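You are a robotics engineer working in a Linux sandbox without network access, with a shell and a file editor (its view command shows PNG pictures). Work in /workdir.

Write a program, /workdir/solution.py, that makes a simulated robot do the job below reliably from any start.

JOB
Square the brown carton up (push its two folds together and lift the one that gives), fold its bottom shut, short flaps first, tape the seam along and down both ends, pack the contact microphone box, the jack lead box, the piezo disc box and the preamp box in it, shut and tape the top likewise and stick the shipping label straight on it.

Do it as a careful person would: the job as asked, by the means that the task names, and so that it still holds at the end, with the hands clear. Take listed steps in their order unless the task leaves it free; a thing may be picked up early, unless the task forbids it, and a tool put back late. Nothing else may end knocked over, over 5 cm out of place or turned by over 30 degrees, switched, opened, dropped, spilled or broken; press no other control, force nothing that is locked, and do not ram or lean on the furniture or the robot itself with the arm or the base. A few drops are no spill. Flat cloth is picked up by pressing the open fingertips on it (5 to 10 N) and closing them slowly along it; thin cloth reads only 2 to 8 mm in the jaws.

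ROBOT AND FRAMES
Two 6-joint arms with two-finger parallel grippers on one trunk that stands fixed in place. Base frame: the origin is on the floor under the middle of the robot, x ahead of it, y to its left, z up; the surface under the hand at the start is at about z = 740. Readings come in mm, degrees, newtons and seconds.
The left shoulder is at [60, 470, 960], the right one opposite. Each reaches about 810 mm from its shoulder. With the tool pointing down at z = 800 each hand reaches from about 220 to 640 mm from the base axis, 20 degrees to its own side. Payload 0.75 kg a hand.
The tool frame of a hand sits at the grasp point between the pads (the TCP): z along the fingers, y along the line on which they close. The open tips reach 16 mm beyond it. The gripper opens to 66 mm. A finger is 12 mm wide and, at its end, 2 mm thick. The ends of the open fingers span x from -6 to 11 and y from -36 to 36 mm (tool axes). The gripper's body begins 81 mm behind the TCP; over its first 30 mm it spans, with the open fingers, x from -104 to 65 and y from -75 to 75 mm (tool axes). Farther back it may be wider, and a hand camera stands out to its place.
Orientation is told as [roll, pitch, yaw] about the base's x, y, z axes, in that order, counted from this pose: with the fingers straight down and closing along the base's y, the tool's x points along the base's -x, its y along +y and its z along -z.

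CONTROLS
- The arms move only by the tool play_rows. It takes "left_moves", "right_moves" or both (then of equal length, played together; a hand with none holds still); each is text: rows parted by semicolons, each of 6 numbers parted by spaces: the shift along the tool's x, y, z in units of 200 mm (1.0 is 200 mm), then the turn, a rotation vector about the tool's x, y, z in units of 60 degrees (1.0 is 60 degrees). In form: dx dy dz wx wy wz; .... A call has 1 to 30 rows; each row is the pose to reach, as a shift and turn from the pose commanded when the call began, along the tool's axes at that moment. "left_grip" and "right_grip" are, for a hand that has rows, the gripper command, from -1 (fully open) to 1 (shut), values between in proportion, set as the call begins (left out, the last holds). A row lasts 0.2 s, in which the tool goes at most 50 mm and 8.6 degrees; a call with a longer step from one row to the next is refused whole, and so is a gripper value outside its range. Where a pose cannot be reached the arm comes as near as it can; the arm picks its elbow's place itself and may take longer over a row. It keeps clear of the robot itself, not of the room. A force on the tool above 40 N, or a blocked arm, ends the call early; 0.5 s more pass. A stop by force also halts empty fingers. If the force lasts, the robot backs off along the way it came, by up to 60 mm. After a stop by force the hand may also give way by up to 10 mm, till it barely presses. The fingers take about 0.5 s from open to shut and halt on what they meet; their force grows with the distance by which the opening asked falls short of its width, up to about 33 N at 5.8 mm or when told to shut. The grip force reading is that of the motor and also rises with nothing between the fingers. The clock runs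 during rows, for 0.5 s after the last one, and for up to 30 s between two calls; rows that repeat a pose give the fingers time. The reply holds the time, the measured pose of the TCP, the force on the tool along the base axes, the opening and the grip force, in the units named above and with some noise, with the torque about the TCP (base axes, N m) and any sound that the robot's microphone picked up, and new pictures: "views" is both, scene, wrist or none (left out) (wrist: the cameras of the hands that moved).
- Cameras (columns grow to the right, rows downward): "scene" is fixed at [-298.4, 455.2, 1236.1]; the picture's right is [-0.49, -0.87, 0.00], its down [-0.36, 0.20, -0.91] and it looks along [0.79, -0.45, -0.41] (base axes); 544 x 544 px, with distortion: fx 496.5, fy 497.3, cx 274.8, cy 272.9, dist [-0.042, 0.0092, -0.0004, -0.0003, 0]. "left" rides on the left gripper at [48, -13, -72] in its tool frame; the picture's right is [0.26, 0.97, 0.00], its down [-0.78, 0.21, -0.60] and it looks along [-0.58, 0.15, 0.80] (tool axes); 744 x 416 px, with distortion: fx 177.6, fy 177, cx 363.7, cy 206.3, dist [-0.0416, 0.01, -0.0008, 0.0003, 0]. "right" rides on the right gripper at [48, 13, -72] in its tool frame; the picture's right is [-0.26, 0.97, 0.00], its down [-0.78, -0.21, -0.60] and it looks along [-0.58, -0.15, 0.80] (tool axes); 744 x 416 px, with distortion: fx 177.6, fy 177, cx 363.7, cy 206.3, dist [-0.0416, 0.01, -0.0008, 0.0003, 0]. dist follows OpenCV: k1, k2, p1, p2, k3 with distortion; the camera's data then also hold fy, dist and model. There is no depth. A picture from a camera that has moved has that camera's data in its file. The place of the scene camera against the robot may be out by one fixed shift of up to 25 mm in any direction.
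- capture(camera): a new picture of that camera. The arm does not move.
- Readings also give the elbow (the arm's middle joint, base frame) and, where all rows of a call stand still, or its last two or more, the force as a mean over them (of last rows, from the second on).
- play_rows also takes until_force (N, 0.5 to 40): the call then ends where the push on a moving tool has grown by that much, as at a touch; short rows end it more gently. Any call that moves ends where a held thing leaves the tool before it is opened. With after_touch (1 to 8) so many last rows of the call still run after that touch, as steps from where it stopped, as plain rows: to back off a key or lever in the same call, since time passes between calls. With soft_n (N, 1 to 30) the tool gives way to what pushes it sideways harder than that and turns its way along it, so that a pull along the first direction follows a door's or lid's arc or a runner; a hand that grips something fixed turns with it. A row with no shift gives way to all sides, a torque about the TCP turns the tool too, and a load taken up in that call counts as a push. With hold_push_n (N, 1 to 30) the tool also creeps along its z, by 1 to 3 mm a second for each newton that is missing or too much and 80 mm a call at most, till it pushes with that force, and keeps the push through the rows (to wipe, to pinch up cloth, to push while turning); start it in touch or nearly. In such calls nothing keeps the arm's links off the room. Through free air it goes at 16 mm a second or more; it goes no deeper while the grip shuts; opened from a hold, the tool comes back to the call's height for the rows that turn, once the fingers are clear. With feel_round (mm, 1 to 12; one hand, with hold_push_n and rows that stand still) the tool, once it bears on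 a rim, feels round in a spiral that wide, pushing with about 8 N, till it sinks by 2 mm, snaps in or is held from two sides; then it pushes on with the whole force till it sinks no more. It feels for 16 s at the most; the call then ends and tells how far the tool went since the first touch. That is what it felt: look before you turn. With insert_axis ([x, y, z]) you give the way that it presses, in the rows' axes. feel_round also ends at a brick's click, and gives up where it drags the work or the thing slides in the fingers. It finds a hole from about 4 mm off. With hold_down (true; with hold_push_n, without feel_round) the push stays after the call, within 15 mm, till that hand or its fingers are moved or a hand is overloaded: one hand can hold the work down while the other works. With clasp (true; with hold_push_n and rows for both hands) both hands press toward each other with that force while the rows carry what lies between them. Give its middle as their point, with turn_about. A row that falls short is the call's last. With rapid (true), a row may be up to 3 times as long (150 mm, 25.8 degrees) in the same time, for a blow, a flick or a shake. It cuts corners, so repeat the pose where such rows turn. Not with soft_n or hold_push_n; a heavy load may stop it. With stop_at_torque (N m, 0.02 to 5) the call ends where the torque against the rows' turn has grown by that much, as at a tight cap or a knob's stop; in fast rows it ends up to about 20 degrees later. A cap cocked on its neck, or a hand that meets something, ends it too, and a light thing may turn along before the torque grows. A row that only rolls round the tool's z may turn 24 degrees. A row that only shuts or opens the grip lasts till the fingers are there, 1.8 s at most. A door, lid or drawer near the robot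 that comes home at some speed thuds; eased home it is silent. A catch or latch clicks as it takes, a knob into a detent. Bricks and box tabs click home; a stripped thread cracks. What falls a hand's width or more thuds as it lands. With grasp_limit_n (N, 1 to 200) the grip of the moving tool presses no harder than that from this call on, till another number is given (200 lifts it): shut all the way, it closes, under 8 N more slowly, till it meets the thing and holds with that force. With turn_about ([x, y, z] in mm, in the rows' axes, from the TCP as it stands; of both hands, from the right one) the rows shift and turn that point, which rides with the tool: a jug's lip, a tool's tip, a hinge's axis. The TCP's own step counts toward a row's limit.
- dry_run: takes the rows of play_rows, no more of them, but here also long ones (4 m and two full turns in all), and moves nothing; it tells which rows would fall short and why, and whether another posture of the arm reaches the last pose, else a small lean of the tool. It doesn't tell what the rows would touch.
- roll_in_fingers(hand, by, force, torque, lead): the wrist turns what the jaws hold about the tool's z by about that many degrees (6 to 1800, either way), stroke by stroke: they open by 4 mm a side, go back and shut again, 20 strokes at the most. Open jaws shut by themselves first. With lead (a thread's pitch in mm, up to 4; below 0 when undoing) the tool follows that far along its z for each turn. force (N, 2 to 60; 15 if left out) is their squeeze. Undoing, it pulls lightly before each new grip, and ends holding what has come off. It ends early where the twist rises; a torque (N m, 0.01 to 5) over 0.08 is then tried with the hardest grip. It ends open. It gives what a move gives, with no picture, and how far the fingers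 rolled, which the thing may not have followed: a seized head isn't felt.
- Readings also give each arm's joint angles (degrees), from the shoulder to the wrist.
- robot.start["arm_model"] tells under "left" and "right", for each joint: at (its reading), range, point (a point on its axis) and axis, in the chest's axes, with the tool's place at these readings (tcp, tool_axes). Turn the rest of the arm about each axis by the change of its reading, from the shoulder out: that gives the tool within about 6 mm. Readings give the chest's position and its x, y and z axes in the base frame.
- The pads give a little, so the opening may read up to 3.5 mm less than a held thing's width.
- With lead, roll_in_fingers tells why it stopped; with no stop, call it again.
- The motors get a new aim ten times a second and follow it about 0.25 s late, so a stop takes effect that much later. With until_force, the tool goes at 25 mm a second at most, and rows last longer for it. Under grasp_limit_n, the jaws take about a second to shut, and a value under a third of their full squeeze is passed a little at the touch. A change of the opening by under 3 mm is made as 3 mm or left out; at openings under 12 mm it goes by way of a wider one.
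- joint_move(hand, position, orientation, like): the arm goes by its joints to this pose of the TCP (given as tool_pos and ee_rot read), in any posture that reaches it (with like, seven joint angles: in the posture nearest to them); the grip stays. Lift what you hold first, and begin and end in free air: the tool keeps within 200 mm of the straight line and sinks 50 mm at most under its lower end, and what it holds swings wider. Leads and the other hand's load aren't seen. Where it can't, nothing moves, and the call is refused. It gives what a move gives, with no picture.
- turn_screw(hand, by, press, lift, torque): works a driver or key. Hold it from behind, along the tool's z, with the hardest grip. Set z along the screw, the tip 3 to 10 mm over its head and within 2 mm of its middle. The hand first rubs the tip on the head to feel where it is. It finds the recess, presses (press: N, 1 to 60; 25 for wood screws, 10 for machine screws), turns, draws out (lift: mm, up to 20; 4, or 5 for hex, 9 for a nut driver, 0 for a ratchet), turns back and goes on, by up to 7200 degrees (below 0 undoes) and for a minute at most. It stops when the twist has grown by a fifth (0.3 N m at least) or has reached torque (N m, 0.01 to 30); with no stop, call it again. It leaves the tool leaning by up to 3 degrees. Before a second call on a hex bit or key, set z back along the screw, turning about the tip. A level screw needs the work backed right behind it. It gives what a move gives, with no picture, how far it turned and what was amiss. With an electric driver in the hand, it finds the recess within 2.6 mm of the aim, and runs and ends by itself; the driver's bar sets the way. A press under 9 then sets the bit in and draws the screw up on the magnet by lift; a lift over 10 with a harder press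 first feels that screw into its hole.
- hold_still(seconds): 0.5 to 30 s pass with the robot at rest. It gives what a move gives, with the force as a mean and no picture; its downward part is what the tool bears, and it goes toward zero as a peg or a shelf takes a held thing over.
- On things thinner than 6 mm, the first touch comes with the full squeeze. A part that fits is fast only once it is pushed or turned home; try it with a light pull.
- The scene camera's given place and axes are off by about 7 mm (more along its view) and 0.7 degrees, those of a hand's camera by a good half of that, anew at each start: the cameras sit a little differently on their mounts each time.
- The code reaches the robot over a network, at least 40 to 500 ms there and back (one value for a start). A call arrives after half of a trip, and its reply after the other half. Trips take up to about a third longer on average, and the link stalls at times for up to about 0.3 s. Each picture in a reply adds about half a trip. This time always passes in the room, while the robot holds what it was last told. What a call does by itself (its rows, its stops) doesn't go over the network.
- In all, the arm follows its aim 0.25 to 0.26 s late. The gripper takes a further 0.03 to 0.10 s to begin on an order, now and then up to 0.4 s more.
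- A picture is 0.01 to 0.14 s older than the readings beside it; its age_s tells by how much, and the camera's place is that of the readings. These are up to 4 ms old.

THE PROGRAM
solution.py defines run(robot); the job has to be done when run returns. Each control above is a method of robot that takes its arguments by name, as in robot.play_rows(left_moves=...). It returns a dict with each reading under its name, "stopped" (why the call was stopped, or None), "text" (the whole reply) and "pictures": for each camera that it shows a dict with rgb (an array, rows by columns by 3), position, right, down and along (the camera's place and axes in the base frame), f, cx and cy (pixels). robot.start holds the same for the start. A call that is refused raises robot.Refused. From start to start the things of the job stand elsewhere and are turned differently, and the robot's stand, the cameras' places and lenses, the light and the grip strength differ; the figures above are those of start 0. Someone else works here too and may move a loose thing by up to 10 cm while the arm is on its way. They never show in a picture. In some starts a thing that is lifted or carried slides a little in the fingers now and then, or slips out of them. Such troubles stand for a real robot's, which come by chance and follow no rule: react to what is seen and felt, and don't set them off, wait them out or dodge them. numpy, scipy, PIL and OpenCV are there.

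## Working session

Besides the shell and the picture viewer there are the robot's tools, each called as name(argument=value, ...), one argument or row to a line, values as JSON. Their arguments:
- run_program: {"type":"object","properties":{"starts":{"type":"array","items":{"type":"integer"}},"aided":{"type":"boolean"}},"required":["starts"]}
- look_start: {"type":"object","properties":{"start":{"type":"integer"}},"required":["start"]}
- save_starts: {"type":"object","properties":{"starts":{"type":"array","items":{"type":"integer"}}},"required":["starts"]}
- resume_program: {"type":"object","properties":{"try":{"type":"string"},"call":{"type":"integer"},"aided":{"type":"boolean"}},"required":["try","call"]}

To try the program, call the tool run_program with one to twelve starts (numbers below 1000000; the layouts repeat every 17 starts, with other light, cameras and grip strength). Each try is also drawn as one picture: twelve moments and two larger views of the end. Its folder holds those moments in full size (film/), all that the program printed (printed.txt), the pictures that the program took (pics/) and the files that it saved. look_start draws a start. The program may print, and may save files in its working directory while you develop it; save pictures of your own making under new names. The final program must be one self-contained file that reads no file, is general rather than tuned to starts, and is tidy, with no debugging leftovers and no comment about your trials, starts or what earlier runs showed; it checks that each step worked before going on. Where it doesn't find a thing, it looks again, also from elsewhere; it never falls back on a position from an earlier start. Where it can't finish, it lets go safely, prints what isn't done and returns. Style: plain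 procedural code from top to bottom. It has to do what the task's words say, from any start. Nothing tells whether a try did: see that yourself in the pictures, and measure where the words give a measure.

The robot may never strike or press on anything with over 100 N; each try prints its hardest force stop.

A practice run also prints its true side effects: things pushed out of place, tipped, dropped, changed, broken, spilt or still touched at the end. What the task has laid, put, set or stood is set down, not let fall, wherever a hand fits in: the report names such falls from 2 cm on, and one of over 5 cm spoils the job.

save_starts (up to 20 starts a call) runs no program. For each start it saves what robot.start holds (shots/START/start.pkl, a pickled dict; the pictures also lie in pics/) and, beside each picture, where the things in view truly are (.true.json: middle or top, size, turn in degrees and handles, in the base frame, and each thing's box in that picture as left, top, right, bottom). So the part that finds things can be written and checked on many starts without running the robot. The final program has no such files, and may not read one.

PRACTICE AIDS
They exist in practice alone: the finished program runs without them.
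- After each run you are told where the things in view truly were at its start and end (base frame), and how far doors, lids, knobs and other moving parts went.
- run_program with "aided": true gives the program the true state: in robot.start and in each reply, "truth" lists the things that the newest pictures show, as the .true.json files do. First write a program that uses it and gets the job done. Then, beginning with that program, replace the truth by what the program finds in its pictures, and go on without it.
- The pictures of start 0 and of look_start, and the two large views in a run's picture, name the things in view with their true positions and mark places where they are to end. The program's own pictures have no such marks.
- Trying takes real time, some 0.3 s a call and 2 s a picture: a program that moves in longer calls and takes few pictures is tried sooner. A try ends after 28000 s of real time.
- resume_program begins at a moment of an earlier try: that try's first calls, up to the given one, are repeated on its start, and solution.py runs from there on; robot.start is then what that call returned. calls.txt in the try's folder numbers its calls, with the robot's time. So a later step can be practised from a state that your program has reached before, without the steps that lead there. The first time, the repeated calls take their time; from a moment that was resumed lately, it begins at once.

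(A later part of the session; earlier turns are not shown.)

View /workdir/v/m.png

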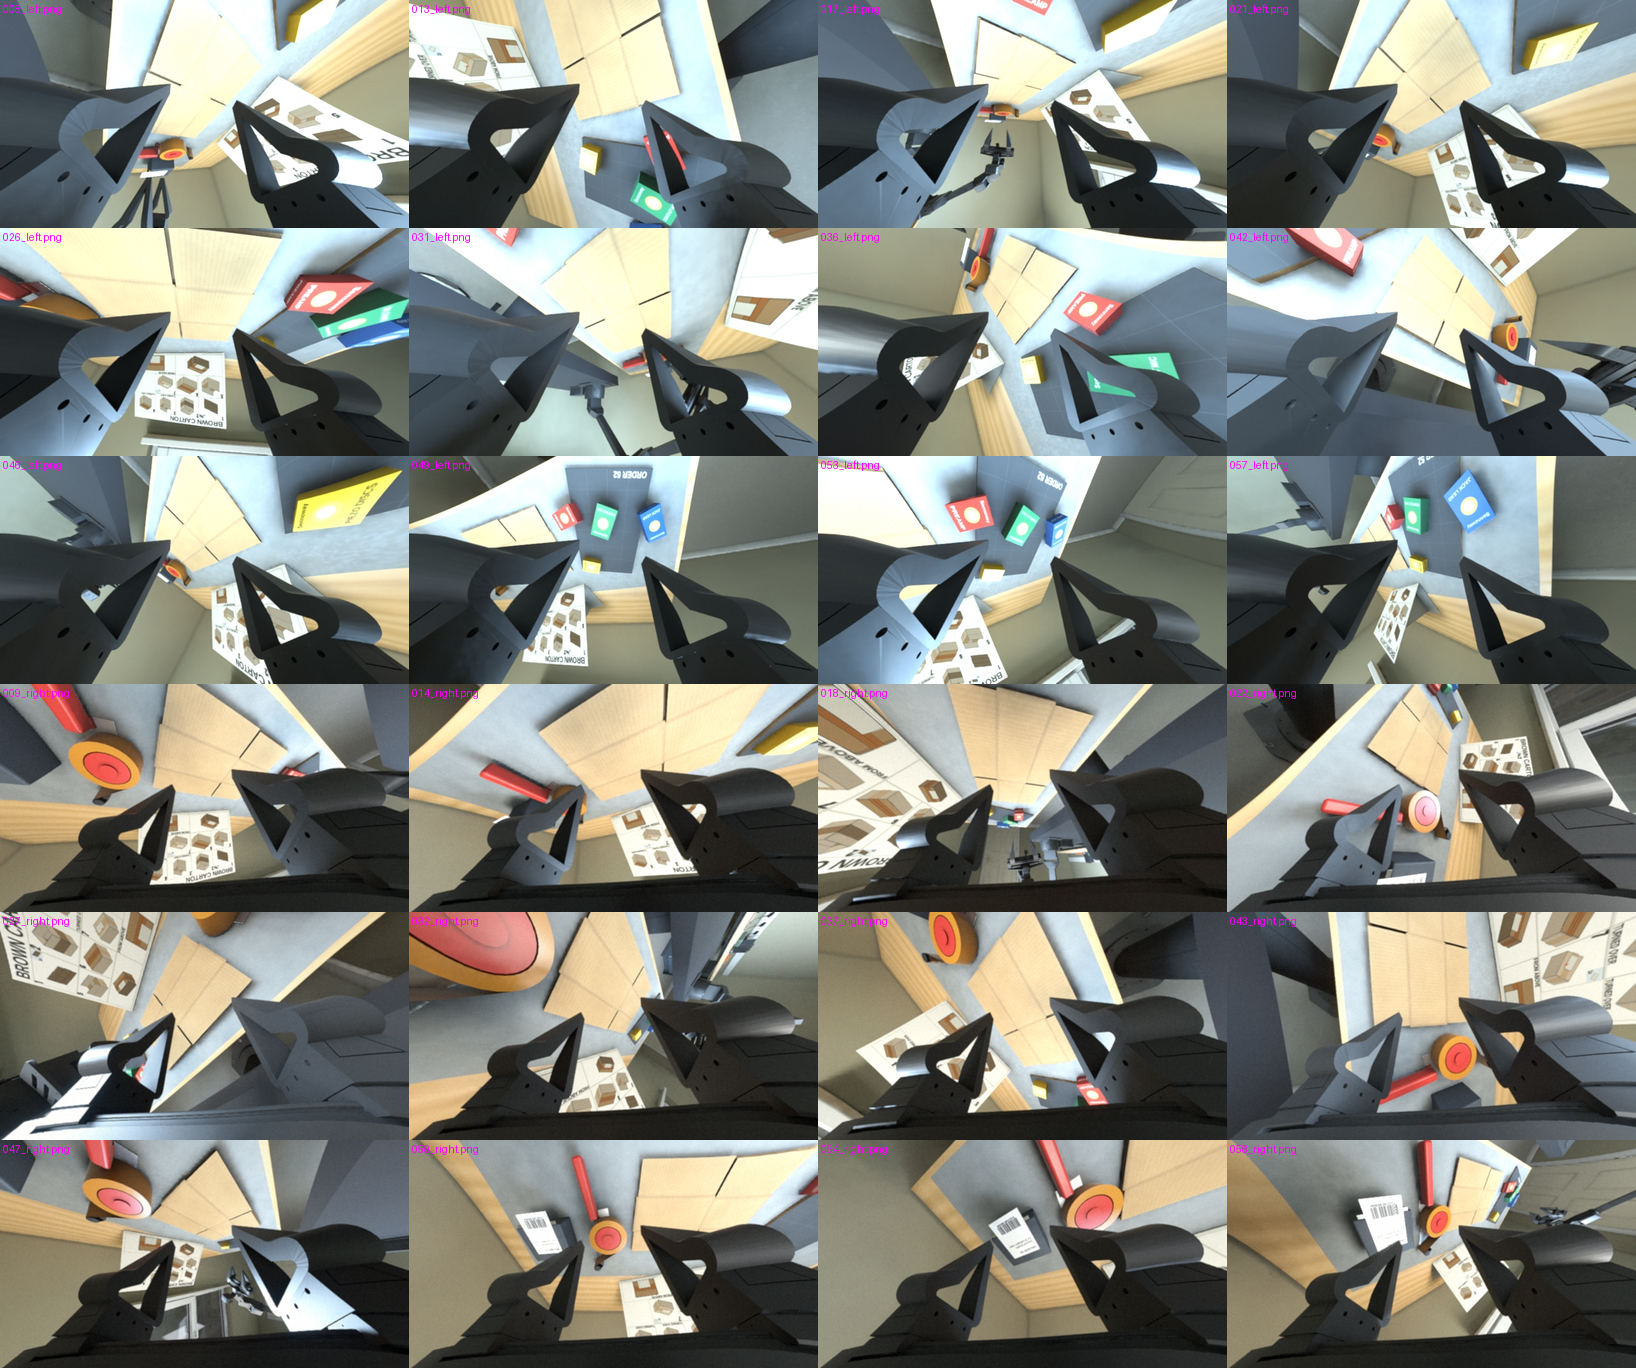

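```bash
cd /workdir && ls . src dev && cat src/1base.py src/2arm.py
```

```text
.:
__pycache__
dev
l.sh
mk.sh
old
pics
runs
shots
solution.py
src
start0
v

dev:
a1.py
a10.py
a11.py
a12.py
a13.py
a14.py
a15.py
a16.py
a17.py
a2.py
a3.py
a4.py
a5.py
a6.py
a7.py
a8.py
a9.py
base.py
dbg.py
e1.py
e10.py
e11.py
e12.py
e13.py
e14.py
e15.py
e16.py
e17.py
e18.py
e19.py
e2.py
e20.py
e21.py
e22.py
e23.py
e24.py
e25.py
e26.py
e27.py
e28.py
e29.py
e3.py
e30.py
e31.py
e32.py
e33.py
e33a.py
e34.py
e35.py
e36.py
e37.py
e38.py
e4.py
e5.py
e6.py
e7.py
e8.py
e9.py
f1.py
kin.py
lib.py
mock.py
mont.py
vis.py

src:
1base.py
2arm.py
3shapes.py
4route.py
dbg.py
"""Square up, tape, pack, shut and label the brown carton with two arms.

Lengths are in mm, angles in degrees and forces in N, in the robot's base frame. A pose is (position, axes).
"""
import cv2
import numpy as np
from scipy.optimize import least_squares
from scipy.spatial.transform import Rotation, Slerp

HANDS = ("left", "right")
SIDE = {"left": 1.0, "right": -1.0}
TABLE = 740.0
S = {}
WORLD = {}


class Failed(Exception):
    """A step did not work."""


# ---------------------------------------------------------------- geometry

def V(*a):
    return np.array(a, float)


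EX, EY, EZ = np.eye(3)
ZERO = np.zeros(3)


def sind(a):
    return np.sin(np.radians(a))


def cosd(a):
    return np.cos(np.radians(a))


def norm(v):
    return float(np.linalg.norm(v))


def unit(v):
    return v / norm(v)


def wrap(a, period=360):
    return (a + period / 2) % period - period / 2


def heading(a):
    return V(cosd(a), sind(a), 0)


def bearing(v):
    return np.degrees(np.arctan2(v[1], v[0]))


def level(p, z=0.0):
    return V(p[0], p[1], z)


def spin(vector):
    return Rotation.from_rotvec(vector, degrees=True).as_matrix()


def about_z(a):
    c, s = cosd(a), sind(a)
    return np.array([[c, -s, 0], [s, c, 0], [0, 0, 1]])


def about_y(a):
    c, s = cosd(a), sind(a)
    return np.array([[c, 0, s], [0, 1, 0], [-s, 0, c]])


def frame(z, x_hint):
    z = unit(z)
    x = unit(x_hint - z * (x_hint @ z))
    return np.column_stack([x, np.cross(z, x), z])


def angle_between(A, B):
    return np.degrees(np.arccos(np.clip((np.trace(A.T @ B) - 1) / 2, -1, 1)))


def shifted(pose, by):
    return pose[0] + by, pose[1]


def tip(p, R):
    """The tool pose that puts the fingertips at p."""
    return p - 16 * R[:, 2], R


def between(keys, n):
    """n even steps from each row of keys to the next."""
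    keys = np.array(keys, float)
    return [a + (b - a) * t for a, b in zip(keys, keys[1:]) for t in np.arange(1, n + 1) / n]


def steps(a, b, mm, deg):
    return max(1, int(np.ceil(max(norm(b[0] - a[0]) / mm, angle_between(a[1], b[1]) / deg))))


def line(a, b, shares):
    turns = Slerp([0, 1], Rotation.from_matrix([a[1], b[1]]))(shares).as_matrix()
    return [(a[0] + (b[0] - a[0]) * t, R) for t, R in zip(shares, turns)]


def evenly(n):
    return np.arange(1, n + 1) / n


def eased(n):
    """Shares of a way of n steps, with a gentle start and end."""
    speeds = np.r_[0.4, np.ones(max(n - 1, 1)), 0.5, 0.2]
    return np.minimum(np.cumsum(speeds) / speeds.sum(), 1)


# ---------------------------------------------------------------- the arms

UPPER, FORE, HAND, BEND = 305.9, 300.0, 199.8, 11.31
LIMITS = np.array([[-170, 170], [-100, 68], [18, 174], [-170, 170], [-101, 122], [-169, 169]])
FRICTION = V(0.15, 0.34, 0.35, 0.17, 0.08, 0.18)
FRICTION_PER_NM = V(0, 0.06, 0, 0, 0.65, 0)
SAG_PER_NM = V(0, 0.168, 0.11, 0.62, 0.3, 0)
STIFFNESS = V(1.25, 4.0, 3.4, 1.3, 1.0, 0.3)
DOWNWARD = np.diag([-1.0, 1.0, -1.0])


def shoulder(h):
    return V(60, 470 * SIDE[h], 960)


def chain(h, q):
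    """Elbow, wrist, TCP and tool axes for six joint angles."""
    s = -SIDE[h]
    A = about_z(s * q[0])
    elbow = shoulder(h) + UPPER * A @ V(sind(q[1] + BEND), 0, cosd(q[1] + BEND))
    B = A @ about_y(q[1] + q[2])
    wrist = elbow + FORE * B[:, 2]
    R = B @ about_z(s * q[3]) @ about_y(q[4]) @ about_z(s * q[5])
    return elbow, wrist, wrist + HAND * R[:, 2], R


def fk(h, q):
    return chain(h, q)[2:]


def allowed(h, q):
    motors = q - S["offset"][h]
    return bool(np.all(motors > LIMITS[:, 0]) and np.all(motors < LIMITS[:, 1]))


def branches(h, pose):
    """The joint angles for a pose with the wrist bent either way; none if it is out of reach."""
    p, R = pose
    w, s = p - HAND * R[:, 2] - shoulder(h), -SIDE[h]
    c = (w @ w - UPPER ** 2 - FORE ** 2) / (2 * UPPER * FORE)
    if abs(c) > 1:
        return []
    e = np.degrees(np.arccos(c))
    a = bearing((w[2], norm(w[:2]))) - bearing((UPPER + FORE * c, FORE * sind(e)))
    M = (about_z(bearing(w)) @ about_y(a + e)).T @ R
    q = V(s * bearing(w), a - BEND, e + BEND, s * bearing(M[:, 2]),
          np.degrees(np.arccos(np.clip(M[2, 2], -1, 1))), s * bearing((-M[2, 0], M[2, 1])))
    return [q, wrap(q * V(1, 1, 1, 1, -1, 1) + V(0, 0, 0, 180, 0, 180))]


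def ik(h, pose, near):
    """The allowed joint angles for a pose that lie next to `near`, or None."""
    q = min((near + wrap(b - near) for b in branches(h, pose)), key=lambda b: np.abs(b - near).sum(), default=None)
    return q if q is not None and allowed(h, q) else None


def follow(h, path, q):
    """Joint angles along a path of poses, from q on; None if the arm cannot follow it."""
    plan = []
    for pose in path:
        q = ik(h, pose, q)
        if q is None:
            return None
        plan.append(q)
    return plan


def posture(h, poses):
    """The handiest joint angles at the first pose from which straight moves lead through the others, or None."""
    path = [pose for a, b in zip(poses, poses[1:]) for pose in line(a, b, evenly(steps(a, b, 25, 8)))]
    good = [q for q in branches(h, poses[0]) if allowed(h, q) and follow(h, path, q) is not None]
    return min(good, key=lambda q: np.abs(q - S["q"][h]).sum() + 2 * abs(q[3]), default=None)


def lead(h, q):
    """By how much the command has to run ahead of the soft joints, for friction, weight, load and push."""
    def work(angles):
        elbow, wrist, p, R = chain(h, angles)
        weight = 9.1 * elbow[2] + 11 * wrist[2] + 7.4 * R[2] @ V(-12, 0, 85)
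        load, middle = S["load"][h]
        return V(weight, load * (p + R @ middle)[2] + S["push"][h] @ (p + R @ S["contact"][h]))

    own, outer = (np.array([work(q + d) for d in np.eye(6) * 0.01]) - work(q)).T / 1000 / np.radians(0.01)
    friction = FRICTION + FRICTION_PER_NM * np.abs(own)
    return friction * S["way"][h] + SAG_PER_NM * own + outer / STIFFNESS + S["trim"][h]


def motors(h):
    return np.array(S["last"][h + "_joint angles"], float)[[0, 1, 3, 4, 5, 6]]


def reading(h):
    turns = Rotation.from_euler("xyz", S["last"][h + "_ee_rot"], degrees=True)
    return np.array(S["last"][h + "_tool_pos"], float), turns.as_matrix() @ DOWNWARD


def where(h):
    """The tool's pose, corrected by the calibrated joint offsets."""
    return fk(h, motors(h) + S["offset"][h])


def aim(h):
    return fk(h, S["q"][h])


def opening(h):
    return S["last"][h + "_grip_width"]


def resync(h):
    """Take the measured pose as the commanded one, as the robot does after a stop."""
    S["command"][h], S["q"][h] = reading(h), motors(h) + S["offset"][h]
    S["way"][h], S["trim"][h], S["push"][h] = np.zeros(6), np.zeros(6), ZERO
    S["anchored"][h] = False


def anchor(h):
    """In free air: command the pose outright, so that the relative rows start from a known one."""
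    resync(h)
    try:
        S["last"] = S["robot"].joint_move(hand=h, position=list(S["last"][h + "_tool_pos"]),
                                          orientation=list(S["last"][h + "_ee_rot"]),
                                          like=list(S["last"][h + "_joint angles"]))
        S["anchored"][h] = True
    except S["robot"].Refused:
        pass


def begin(robot):
    S.clear()
    WORLD.clear()
    S.update(robot=robot, last=robot.start, heard="", command={}, q={}, way={}, trim={}, push={}, anchored={},
             offset={h: np.zeros(6) for h in HANDS}, mount={c: np.zeros(6) for c in HANDS + ("scene",)},
             contact={h: 16 * EZ for h in HANDS}, load={h: (0.0, ZERO) for h in HANDS},
             held={h: np.zeros((0, 4)) for h in HANDS})
    for h in HANDS:
        resync(h)


def drive(plans, grips=None, push=None, **options):
    """Play plans of joint angles (equal in length), with friction, load and the wanted pushes fed forward.

    Tells whether they ran to their end.
    """
    poses = {h: [S["command"][h]] for h in plans}
    for h, plan in plans.items():
        before, after = S["push"][h], (push or {}).get(h, S["push"][h])
        for q, share in zip(plan, evenly(len(plan))):
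            S["way"][h] = np.clip(S["way"][h] + (q - S["q"][h]) / 0.15, -1, 1)
            S["q"][h], S["push"][h] = q, before + (after - before) * share
            poses[h].append(fk(h, q - S["offset"][h] + lead(h, q)))
    parts = np.max([[steps(a, b, 48, 8.3) for a, b in zip(path, path[1:])] for path in poses.values()], axis=0)
    rows = {h: [row for a, b, n in zip(path, path[1:], parts) for row in line(a, b, evenly(n))]
            for h, path in poses.items()}
    options.update({h + "_grip": float(np.clip(1 - width / 33, -1, 1)) for h, width in (grips or {}).items()})
    for part in np.array_split(np.arange(parts.sum()), np.ceil(parts.sum() / 30)):
        for h in plans:
            p0, R0 = S["command"][h]
            moves = [np.r_[R0.T @ (p - p0) / 200, Rotation.from_matrix(R0.T @ R).as_rotvec(degrees=True) / 60]
                     for p, R in rows[h][part[0]:part[-1] + 1]]
            options[h + "_moves"] = ";".join(" ".join("%.5f" % v for v in move) for move in moves)
            S["command"][h] = rows[h][part[-1]]
        reply = S["last"] = S["robot"].play_rows(**options)
        S["heard"] += " ".join(text for text in reply["text"].splitlines() if text.startswith("heard"))
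        after_call(plans, part[-1] == parts.sum() - 1)  #dbg
        if reply["stopped"] or "measured one" in reply["text"]:
            for h in plans:
                resync(h)
            return False
    return True


def play(paths, grips=None, **options):
    """Run paths of tool poses, equal in length."""
    plans = {h: follow(h, path, S["q"][h]) for h, path in paths.items()}
    for h, plan in plans.items():
        if plan is None:
            raise Failed("the %s arm cannot reach %s" % (h, np.round(paths[h][-1][0])))
    return drive(plans, grips, **options)


def go(goals, mm=20, grips=None, **options):
    """Straight moves of one or both hands, by about so many mm a row."""
    shares = eased(max(steps(aim(h), goal, mm, 6) for h, goal in goals.items()))
    return play({h: line(aim(h), goal, shares) for h, goal in goals.items()}, grips, **options)


def stay(hands, rows=3, grips=None, **options):
    return drive({h: [S["q"][h]] * rows for h in hands}, grips, **options)


def grip(hands, width, rows=3, **options):
    return stay(hands, rows, {h: width for h in hands}, **options)


def settle(hands, within=1.5):
    """In free air: trim the commands till the tools stand where they were aimed."""
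    for _ in range(3):
        off = [h for h in hands if norm(where(h)[0] - aim(h)[0]) > within]
        if not off:
            break
        for h in off:
            error = np.clip(S["q"][h] - S["offset"][h] - motors(h), -2, 2)
            S["trim"][h] = S["trim"][h] + 0.8 * error
            S["way"][h] = np.where(error * S["way"][h] < -0.15, 0, S["way"][h])
        stay(off, 2)
```

```bash
cd /workdir && cat src/3shapes.py src/4route.py src/dbg.py mk.sh dev/f1.py
```

```text
# ---------------------------------------------------------------- shapes of things

def prism(outline, height):
    """An upright convex prism: its faces' planes, points along its edges and points on its faces."""
    n = len(outline)
    ring = np.c_[outline, np.zeros(n)]
    sides = np.roll(ring, -1, axis=0) - ring
    normals = np.vstack([np.cross(sides, EZ) / np.linalg.norm(sides, axis=1)[:, None], -EZ, EZ])
    lift = height / 2 * EZ
    edges = [(ring[i] + s * lift, sides[i], i, n + (s > 0)) for i in range(n) for s in (-1, 1)]
    edges += [(ring[i] - lift, 2 * lift, i, (i - 1) % n) for i in range(n)]
    marks = [(start + t * way, unit(way), (a, b)) for start, way, a, b in edges if norm(way) > 5
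             for t in np.linspace(0, 1, 2 * int(norm(way) // 9 + 1) + 1)[1::2]]
    points, ways, faces = map(np.array, zip(*marks))
    return dict(normals=normals, reach=np.r_[np.sum(normals[:n] * ring, axis=1), height / 2, height / 2],
                points=points, ways=ways, faces=faces, body=np.vstack([0.8 * points[::3], 0.4 * points[1::6]]))


def block(x, y, z):
    return prism(V((-x, -y), (x, -y), (x, y), (-x, y)) / 2, z)


def drum(radius, height):
    return prism(np.array([radius * heading(a)[:2] for a in range(0, 360, 15)]), height)


LONG, SHORT, DEEP, FLAP, CARD = 210.0, 150.0, 96.0, 76.0, 3.5
WALLS = (block(LONG, CARD, DEEP), block(SHORT, CARD, DEEP - 8))
FLAPS = (block(LONG - 4, CARD, FLAP), block(SHORT - 4, CARD, FLAP))
BOXES = {"contact microphone box": (78, 52, 36), "jack lead box": (84, 50, 32),
         "piezo disc box": (62, 48, 28), "preamp box": (66, 46, 34)}
BOX_SHAPES = {name: block(*size) for name, size in BOXES.items()}
ROLL, HUB, HANDLE = drum(54, 48), drum(36, 56), block(120, 22, 30)
LABEL = block(114, 76, 0.2)


def carton_parts(c):
    """The carton's panels. Its sides count back, left, front, right; flaps are shut at 90 and open at 0."""
    R = about_z(c["phi"]) @ spin(EX * (c["tilt"] - 90))
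    z = c["z"] if c["tilt"] else TABLE + CARD + SHORT / 2 * sind(c["theta"])
    middle, a, b = V(c["x"], c["y"], z), LONG / 2 * EX, SHORT / 2 * heading(c["theta"])
    parts = []
    for i, (to_wall, along) in enumerate(((-b, a), (a, b), (b, -a), (-a, -b))):
        along = unit(along)
        out = np.cross(along, EZ)
        wall = to_wall + CARD / 2 * out
        parts.append((WALLS[i % 2], middle + R @ wall, R @ np.column_stack([along, -out, EZ])))
        for up, angle in ((EZ, c["upper%d" % i]), (-EZ, c["lower"])):
            way = up * cosd(angle) - out * sind(angle)
            hinge = wall + up * (DEEP / 2 - 4 * (i % 2))
            parts.append((FLAPS[i % 2], middle + R @ (hinge + FLAP / 2 * way),
                          R @ np.column_stack([along, np.cross(way, along), way])))
    return parts


def pose_of(thing):
    return V(thing["x"], thing["y"], thing["z"]), about_z(thing["phi"]) @ spin(V(thing["roll"], thing["pitch"], 0))


def parts_of(name, thing):
    """The solids that make up a thing, each as (shape, position, axes)."""
    if name == "carton":
        return carton_parts(thing)
    p, R = pose_of(thing)
    if name == "gun":
        return [(ROLL, p, R), (HUB, p, R), (HANDLE, p + R @ V(-128.5, -24.8, 0), R)]
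    return [(LABEL if name == "label" else BOX_SHAPES[name], p, R)]


def planes(parts):
    """The faces of all the parts as normals and offsets, and where each part's faces begin."""
    normals = [shape["normals"] @ R.T for shape, p, R in parts]
    offsets = [shape["reach"] + n @ p for (shape, p, R), n in zip(parts, normals)]
    return np.vstack(normals), np.concatenate(offsets), np.cumsum([0] + [len(n) for n in normals[:-1]])


# ---------------------------------------------------------------- moves through free air

FINGER_BALLS = V((0, 2, 12, 6), (2, 6, -2, 9), (4, 11, -20, 13), (6, 13, -43, 16), (6, 13, -68, 17))
HAND_BALLS = V(*[(0, y, -96, 26) for y in (-56, -28, 0, 28, 56)], (-83, 0, -104, 32), (-45, 0, -110, 20),
               (30, 0, -100, 20), (0, 0, -135, 38), (0, 0, -170, 36), (0, 0, -200, 40))
FIXTURES = [(block(3000, 3000, 100), V(0, 0, TABLE - 50), np.eye(3)), (block(550, 1400, 200), V(-100, 0, 738), np.eye(3)),
            (drum(85, 250), V(60, 470, 920), np.eye(3)), (drum(85, 250), V(60, -470, 920), np.eye(3))]
CLEARANCE = 18


def camera_place(h):
    return V(48, -13 * SIDE[h], -72)


def balls(h, q, width=None):
    """Balls (x, y, z, radius) that cover a hand, what it holds and its arm."""
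    elbow, wrist, p, R = chain(h, q)
    finger = FINGER_BALLS + V(0, (opening(h) if width is None else width) / 2, 0, 0)
    hand = np.vstack([finger, finger * V(1, -1, 1, 1), HAND_BALLS, np.r_[camera_place(h), 22], S["held"][h]])
    arm = [np.r_[a + (b - a) * t, 42] for a, b in ((wrist, elbow), (elbow, shoulder(h))) for t in (0.15, 0.35, 0.55, 0.75)]
    return np.vstack([np.c_[p + hand[:, :3] @ R.T, hand[:, 3]], arm[:6]])


def obstacles(without=()):
    parts = FIXTURES + S.get("props", [])
    return planes(parts + [part for name in WORLD if name not in without for part in parts_of(name, WORLD[name])])


def gaps(ours, solids):
    """The distance from a set of balls to each of the solids."""
    normals, offsets, firsts = solids
    return (np.maximum.reduceat(ours[:, :3] @ normals.T - offsets, firsts, axis=1) - ours[:, 3:]).min(axis=0)


def apart(ours, theirs):
    return (np.linalg.norm(ours[:, None, :3] - theirs[:, :3], axis=2) - ours[:, 3:] - theirs[:, 3]).min()


def other(h):
    return HANDS[h == "left"]


def joint_steps(h, a, b):
    poses = [fk(h, a + (b - a) * t) for t in np.linspace(0, 1, 9)]
    return max(int(np.abs(b - a).max() / 8) + 1, *(steps(u, v, 36 / 8, 7 / 8) for u, v in zip(poses, poses[1:])))


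def route(h, goal, width, beside):
    """Joint angles along a free way to the goal, while the other arm stands at `beside`; None if there is none."""
    solids, theirs, start = obstacles(), balls(other(h), beside), S["q"][h]

    def room(q):
        ours = balls(h, q, width)
        return np.r_[gaps(ours, solids), apart(ours, theirs) - 10]

    if room(goal)[-1] < 0:
        return None
    need = np.minimum(np.minimum(room(start), room(goal)), CLEARANCE) - 2
    chance = np.random.default_rng(0)
    for attempt in range(400):
        stops = [start, goal]
        if attempt:
            size = 30 + min(attempt, 200)
            stops[1:1] = [ik(h, shifted(fk(h, q), size * (0.6 * chance.normal(size=3) + EZ)), q) for q in stops]
            if any(q is None for q in stops):
                continue
            stops[1:3] = [q + chance.normal(size=6) * attempt / 12 for q in stops[1:3]]
        plan = [a + (b - a) * t for a, b in zip(stops, stops[1:]) for t in eased(joint_steps(h, a, b))]
        if all(allowed(h, q) and np.all(room(q) >= need) for q in plan):
            return plan
    return None


def schedule(goals, widths):
    """Plans that bring the arms to their goals, together or else one after the other; None if there are none."""
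    if len(goals) == 2:
        plans = {h: route(h, goals[h], widths[h], goals[other(h)]) for h in HANDS}
        if all(plans.values()):
            n = max(map(len, plans.values()))
            plans = {h: [S["q"][h]] + plan + plan[-1:] * (n - len(plan)) for h, plan in plans.items()}
            room = [apart(*(balls(h, plans[h][i], widths[h]) for h in HANDS)) for i in range(n + 1)]
            if min(room) >= min(room[0], room[-1], 2 * CLEARANCE) - 2:
                return [{h: plan[1:] for h, plan in plans.items()}]
    for order in (list(goals), list(goals)[::-1]):
        besides = (S["q"][other(order[0])], goals[order[0]])
        turns = [{h: route(h, goals[h], widths[h], beside)} for h, beside in zip(order, besides)]
        if all(plan for plans in turns for plan in plans.values()):
            return turns
    return None


def swing(goals, grips=None):
    """Take one or both arms through free air to the given joint angles."""
    grips = grips or {}
    for h in goals:
        if goals[h] is None:
            raise Failed("the %s arm has no posture for the next step" % h)
        if not S["anchored"][h]:
            anchor(h)
        S["trim"][h], S["push"][h] = np.zeros(6), ZERO
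    widths = {h: max(opening(h), grips.get(h, 0)) for h in HANDS}
    turns = schedule(goals, widths)
    for h in HANDS:
        if turns is None and len(goals) == 2:
            for plans in schedule({h: parked(h)}, widths) or []:
                drive(plans)
            turns = schedule(goals, widths)
    if turns is None:
        raise Failed("there is no free way for the arms")
    for plans in turns:
        if not drive(plans, {h: grips[h] for h in plans if h in grips}):
            raise Failed("an arm was stopped on its way")


def reach(paths, grips=None):
    """Swing to the first pose of each path, in a posture that serves the whole path."""
    swing({h: posture(h, path) for h, path in paths.items()}, grips)


def viewpoint(h, beside, target, distance, azimuth=0, elevation=70, roll=0):
    """Joint angles for a look at the target, from as near the wanted direction as the arm can get.

    The azimuth counts from the arm's shoulder toward the far side of the table. The other arm stands at `beside`.
    """
    home, solids, theirs = bearing(shoulder(h) - target), obstacles(), balls(other(h), beside, 66)
    for lower, share, more in ((a, b, c) for b in (1, 0.5, 0) for c in (0, 50, 100) for a in range(0, 36, 5)):
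        up = elevation - lower
        away = heading(home - SIDE[h] * azimuth * share) * cosd(up) + EZ * sind(up)
        R = frame(-away, heading(home) - 0.5 * EZ) @ about_z(roll * SIDE[h] * share) @ frame(V(-0.22, 0.06 * SIDE[h], 1), EX).T
        q = posture(h, [(target + (distance + more) * away - R @ camera_place(h), R)])
        if q is not None and q[2] > 35:
            ours = balls(h, q, 66)
            if gaps(ours, solids).min() > CLEARANCE and apart(ours, theirs) > 50:
                return q
    return None


def turn_to(views):
    """Bring the hands' cameras to their views, each given by the arguments of viewpoint."""
    goals = {}
    for h, view in views.items():
        q = viewpoint(h, goals.get(other(h), parked(other(h)) if other(h) in views else S["q"][other(h)]), *view)
        goals[h] = parked(h) if q is None else q
    swing(goals)


def parked(h):
    return branches(h, (V(340, 330 * SIDE[h], 1000), frame(-EZ, -EX)))[0]


# ---------------------------------------------------------------- dev only
import json, pickle, glob, os, time


def log(s):
    with open("log.txt", "a") as f:
        f.write(s + "\n")


def after_call(plans, last):
    rep = S["last"]
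    extra = [l for l in rep["text"].split("\n") if not l.startswith(("time_s", "left_", "right_", "chest", "truth", "picture", "scene")) and "joints allow" not in l]
    if any(extra) and extra != S.get("said"):
        log("   !! %.1f " % rep["time_s"] + " / ".join(extra)[:260])
    S["said"] = extra
    if last:
        with open("servo.jsonl", "a") as f:
            for h, plan in plans.items():
                qm = motors(h)
                qc = min((qm + wrap(b - qm) for b in branches(h, S["command"][h])), key=lambda b: np.abs(b - qm).sum(), default=qm)
                f.write(json.dumps(dict(h=h, t=rep["time_s"], plan=np.round(np.array(plan[-8:]) - S["offset"][h], 3).tolist(), qc=qc.tolist(), qm=qm.tolist(), way=S["way"][h].tolist(), push=S["push"][h].tolist(), F=rep[h + "_ft_force"], anchored=S["anchored"][h], stop=rep["stopped"])) + "\n")


def show(tag="", hands=HANDS):
    r = S["last"]
    s = "%s t=%.1f" % (tag, r["time_s"])
    for h in hands:
        p = where(h)[0]
        s += " | %s %s off %s F %s w %.1f" % (h[0], np.round(p).astype(int).tolist(), np.round(p - aim(h)[0]).astype(int).tolist(), np.round(r[h + "_ft_force"]).astype(int).tolist(), r[h + "_grip_width"])
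    log(s.replace(", ", ","))


#!/bin/bash
# dev build: ./mk.sh [extra dev files]; the numbered src files, dbg.py, then the extras
cd /workdir/src && cat [1-9]*.py dbg.py $(for f in "$@"; do echo ../dev/$f; done) > ../solution.py && python3 -m py_compile ../solution.py
STANDPOINTS = ((280, 0, 70, 0), (250, -50, 55, -40), (270, 55, 60, 70), (300, 25, 42, -80), (250, -30, 50, 110),
               (270, 70, 50, 0), (280, -60, 60, 40), (210, 0, 62, -110), (330, 10, 38, 25))

def run(robot):
    begin(robot)
    T = {t["name"]: t for t in robot.start["truth"]}
    X, Y = T["brown carton left wall"]["centre"][:2]
    WORLD["carton"] = dict(x=X, y=Y - 105, z=0, phi=90, theta=2, tilt=0, lower=0, upper0=0, upper1=0, upper2=0, upper3=0)
    c = V(X, Y - 105, TABLE)
    S["props"] = [(block(200, 480, 520), c + 335 * EX, np.eye(3)), (block(500, 1300, 160), c, np.eye(3))]
    shots = []
    def keep(cams):
        for cam in cams:
            r = robot.capture(camera=cam)
            shots.append(dict(cam=cam, pic=r["pictures"][cam], motors={h: motors(h) for h in HANDS}, width={h: opening(h) for h in HANDS}, truth=r.get("truth")))
    import atexit; atexit.register(lambda: pickle.dump(shots, open("shots.pkl", "wb")))
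    if "pictures" in robot.start: keep(("scene", "left", "right"))
    for i in range(len(STANDPOINTS)):
        turn_to({h: (c + 70 * SIDE[h] * EY, *STANDPOINTS[i - 3 * (h == "left")]) for h in HANDS[::(-1) ** i]}); show("at")
        keep(HANDS)
    for views in ((((0, 380, 0), 330, 0, 75, 0), ((0, -260, 30), 280, -30, 75, 0)), (((0, 380, 0), 300, -70, 55, 0), ((-10, -410, 70), 220, -40, 70, 0)), (((0, 380, 0), 300, 70, 55, 0), ((0, -330, 50), 280, 60, 55, 0))):
        turn_to({h: (c + V(*view[0]), *view[1:]) for h, view in zip(HANDS, views)}); show("at")
        keep(HANDS)
    keep(["scene"])
    pickle.dump(shots, open("shots.pkl", "wb"))
```

```bash
cd /workdir; cat dev/mock.py
```

```text
"""Kinematic dry run of solution.py: python3 mock.py START"""
import sys, os, pickle, glob, json, numpy as np
os.makedirs("/tmp/mock", exist_ok=True); os.chdir("/tmp/mock")
for f in glob.glob("*"):
    if os.path.isfile(f): os.remove(f)
exec(open("/workdir/solution.py").read())
def to_rpy(R): return Rotation.from_matrix(R @ DOWNWARD).as_euler("xyz", degrees=True)
def true_things(s):
    T = {}
    for c in ("scene", "left", "right"):
        for t in json.load(open(f"/workdir/shots/{s}/pics/000_{c}.true.json"))["things"]: T[t["name"]] = t
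    return T
class Mock:
    class Refused(Exception): pass
    def __init__(s, start):
        st = pickle.load(open("/workdir/shots/%s/start.pkl" % start, "rb"))
        s.q = {h: np.array(st[h + "_joint angles"], float)[[0, 1, 3, 4, 5, 6]] for h in HANDS}
        s.t, s.w, s.calls = 0, {h: 66.0 for h in HANDS}, 0
        s.cmd = {h: fk(h, s.q[h]) for h in HANDS}
        s.start = dict(s.rep(), truth=list(true_things(start).values())); del s.start["pictures"]
    def rep(s):
        r = dict(time_s=s.t, stopped=None, text="", truth=[], pictures={c: None for c in HANDS + ("scene",)})
        for h in HANDS:
            p, R = fk(h, s.q[h])
            r.update({h + "_tool_pos": p.tolist(), h + "_ee_rot": to_rpy(R).tolist(), h + "_joint angles": np.insert(s.q[h], 2, 0).tolist(),
                      h + "_ft_force": [0, 0, 0], h + "_wrist_torque": [0, 0, 0], h + "_grip_width": s.w[h], h + "_gripper_force": 0})
        return r
    def joint_move(s, hand, **k): s.cmd[hand] = fk(hand, s.q[hand]); return s.rep()
    def play_rows(s, **k):
        s.calls += 1
        rows = {h: np.array([[float(v) for v in r.split()] for r in k[h + "_moves"].split(";")]) for h in HANDS if h + "_moves" in k}
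        worst = 1e9; base = dict(s.cmd); n = len(next(iter(rows.values()))); assert n <= 30
        for h in HANDS:
            if h + "_grip" in k: assert h in rows; s.w[h] = 33 * (1 - k[h + "_grip"])
        for i in range(n):
            for h, R in rows.items():
                p0, R0 = base[h]
                pose = (p0 + R0 @ R[i, :3] * 200, R0 @ spin(R[i, 3:] * 60))
                mm, deg = norm(pose[0] - s.cmd[h][0]), angle_between(pose[1], s.cmd[h][1])
                if mm > 50 or deg > 8.6: print("call", s.calls, h, "row", i, "too long", round(mm), round(deg, 1))
                s.cmd[h] = pose
                q = min((s.q[h] + wrap(b - s.q[h]) for b in branches(h, pose)), key=lambda b: np.abs(b - s.q[h]).sum(), default=None)
                if q is None: print("call", s.calls, h, "row", i, "out of reach")
                else: s.q[h] = q
            worst = min(worst, apart(*(balls(h, s.q[h], s.w[h]) for h in HANDS)))
        if worst < 15: print("call", s.calls, "hands within %.0f" % worst)
        s.t += 0.2 * n + 0.6
        return s.rep()
    def hold_still(s, seconds): s.t += seconds; return s.rep()
    def capture(s, camera): return s.rep()
if __name__ == "__main__":
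    for start in sys.argv[1:]:
        robot = Mock(start); t0 = time.time()
        run(robot)
        print("mock", start, "ok:", robot.calls, "calls, t=%.0f, cpu %.1f" % (robot.t, time.time() - t0))
```

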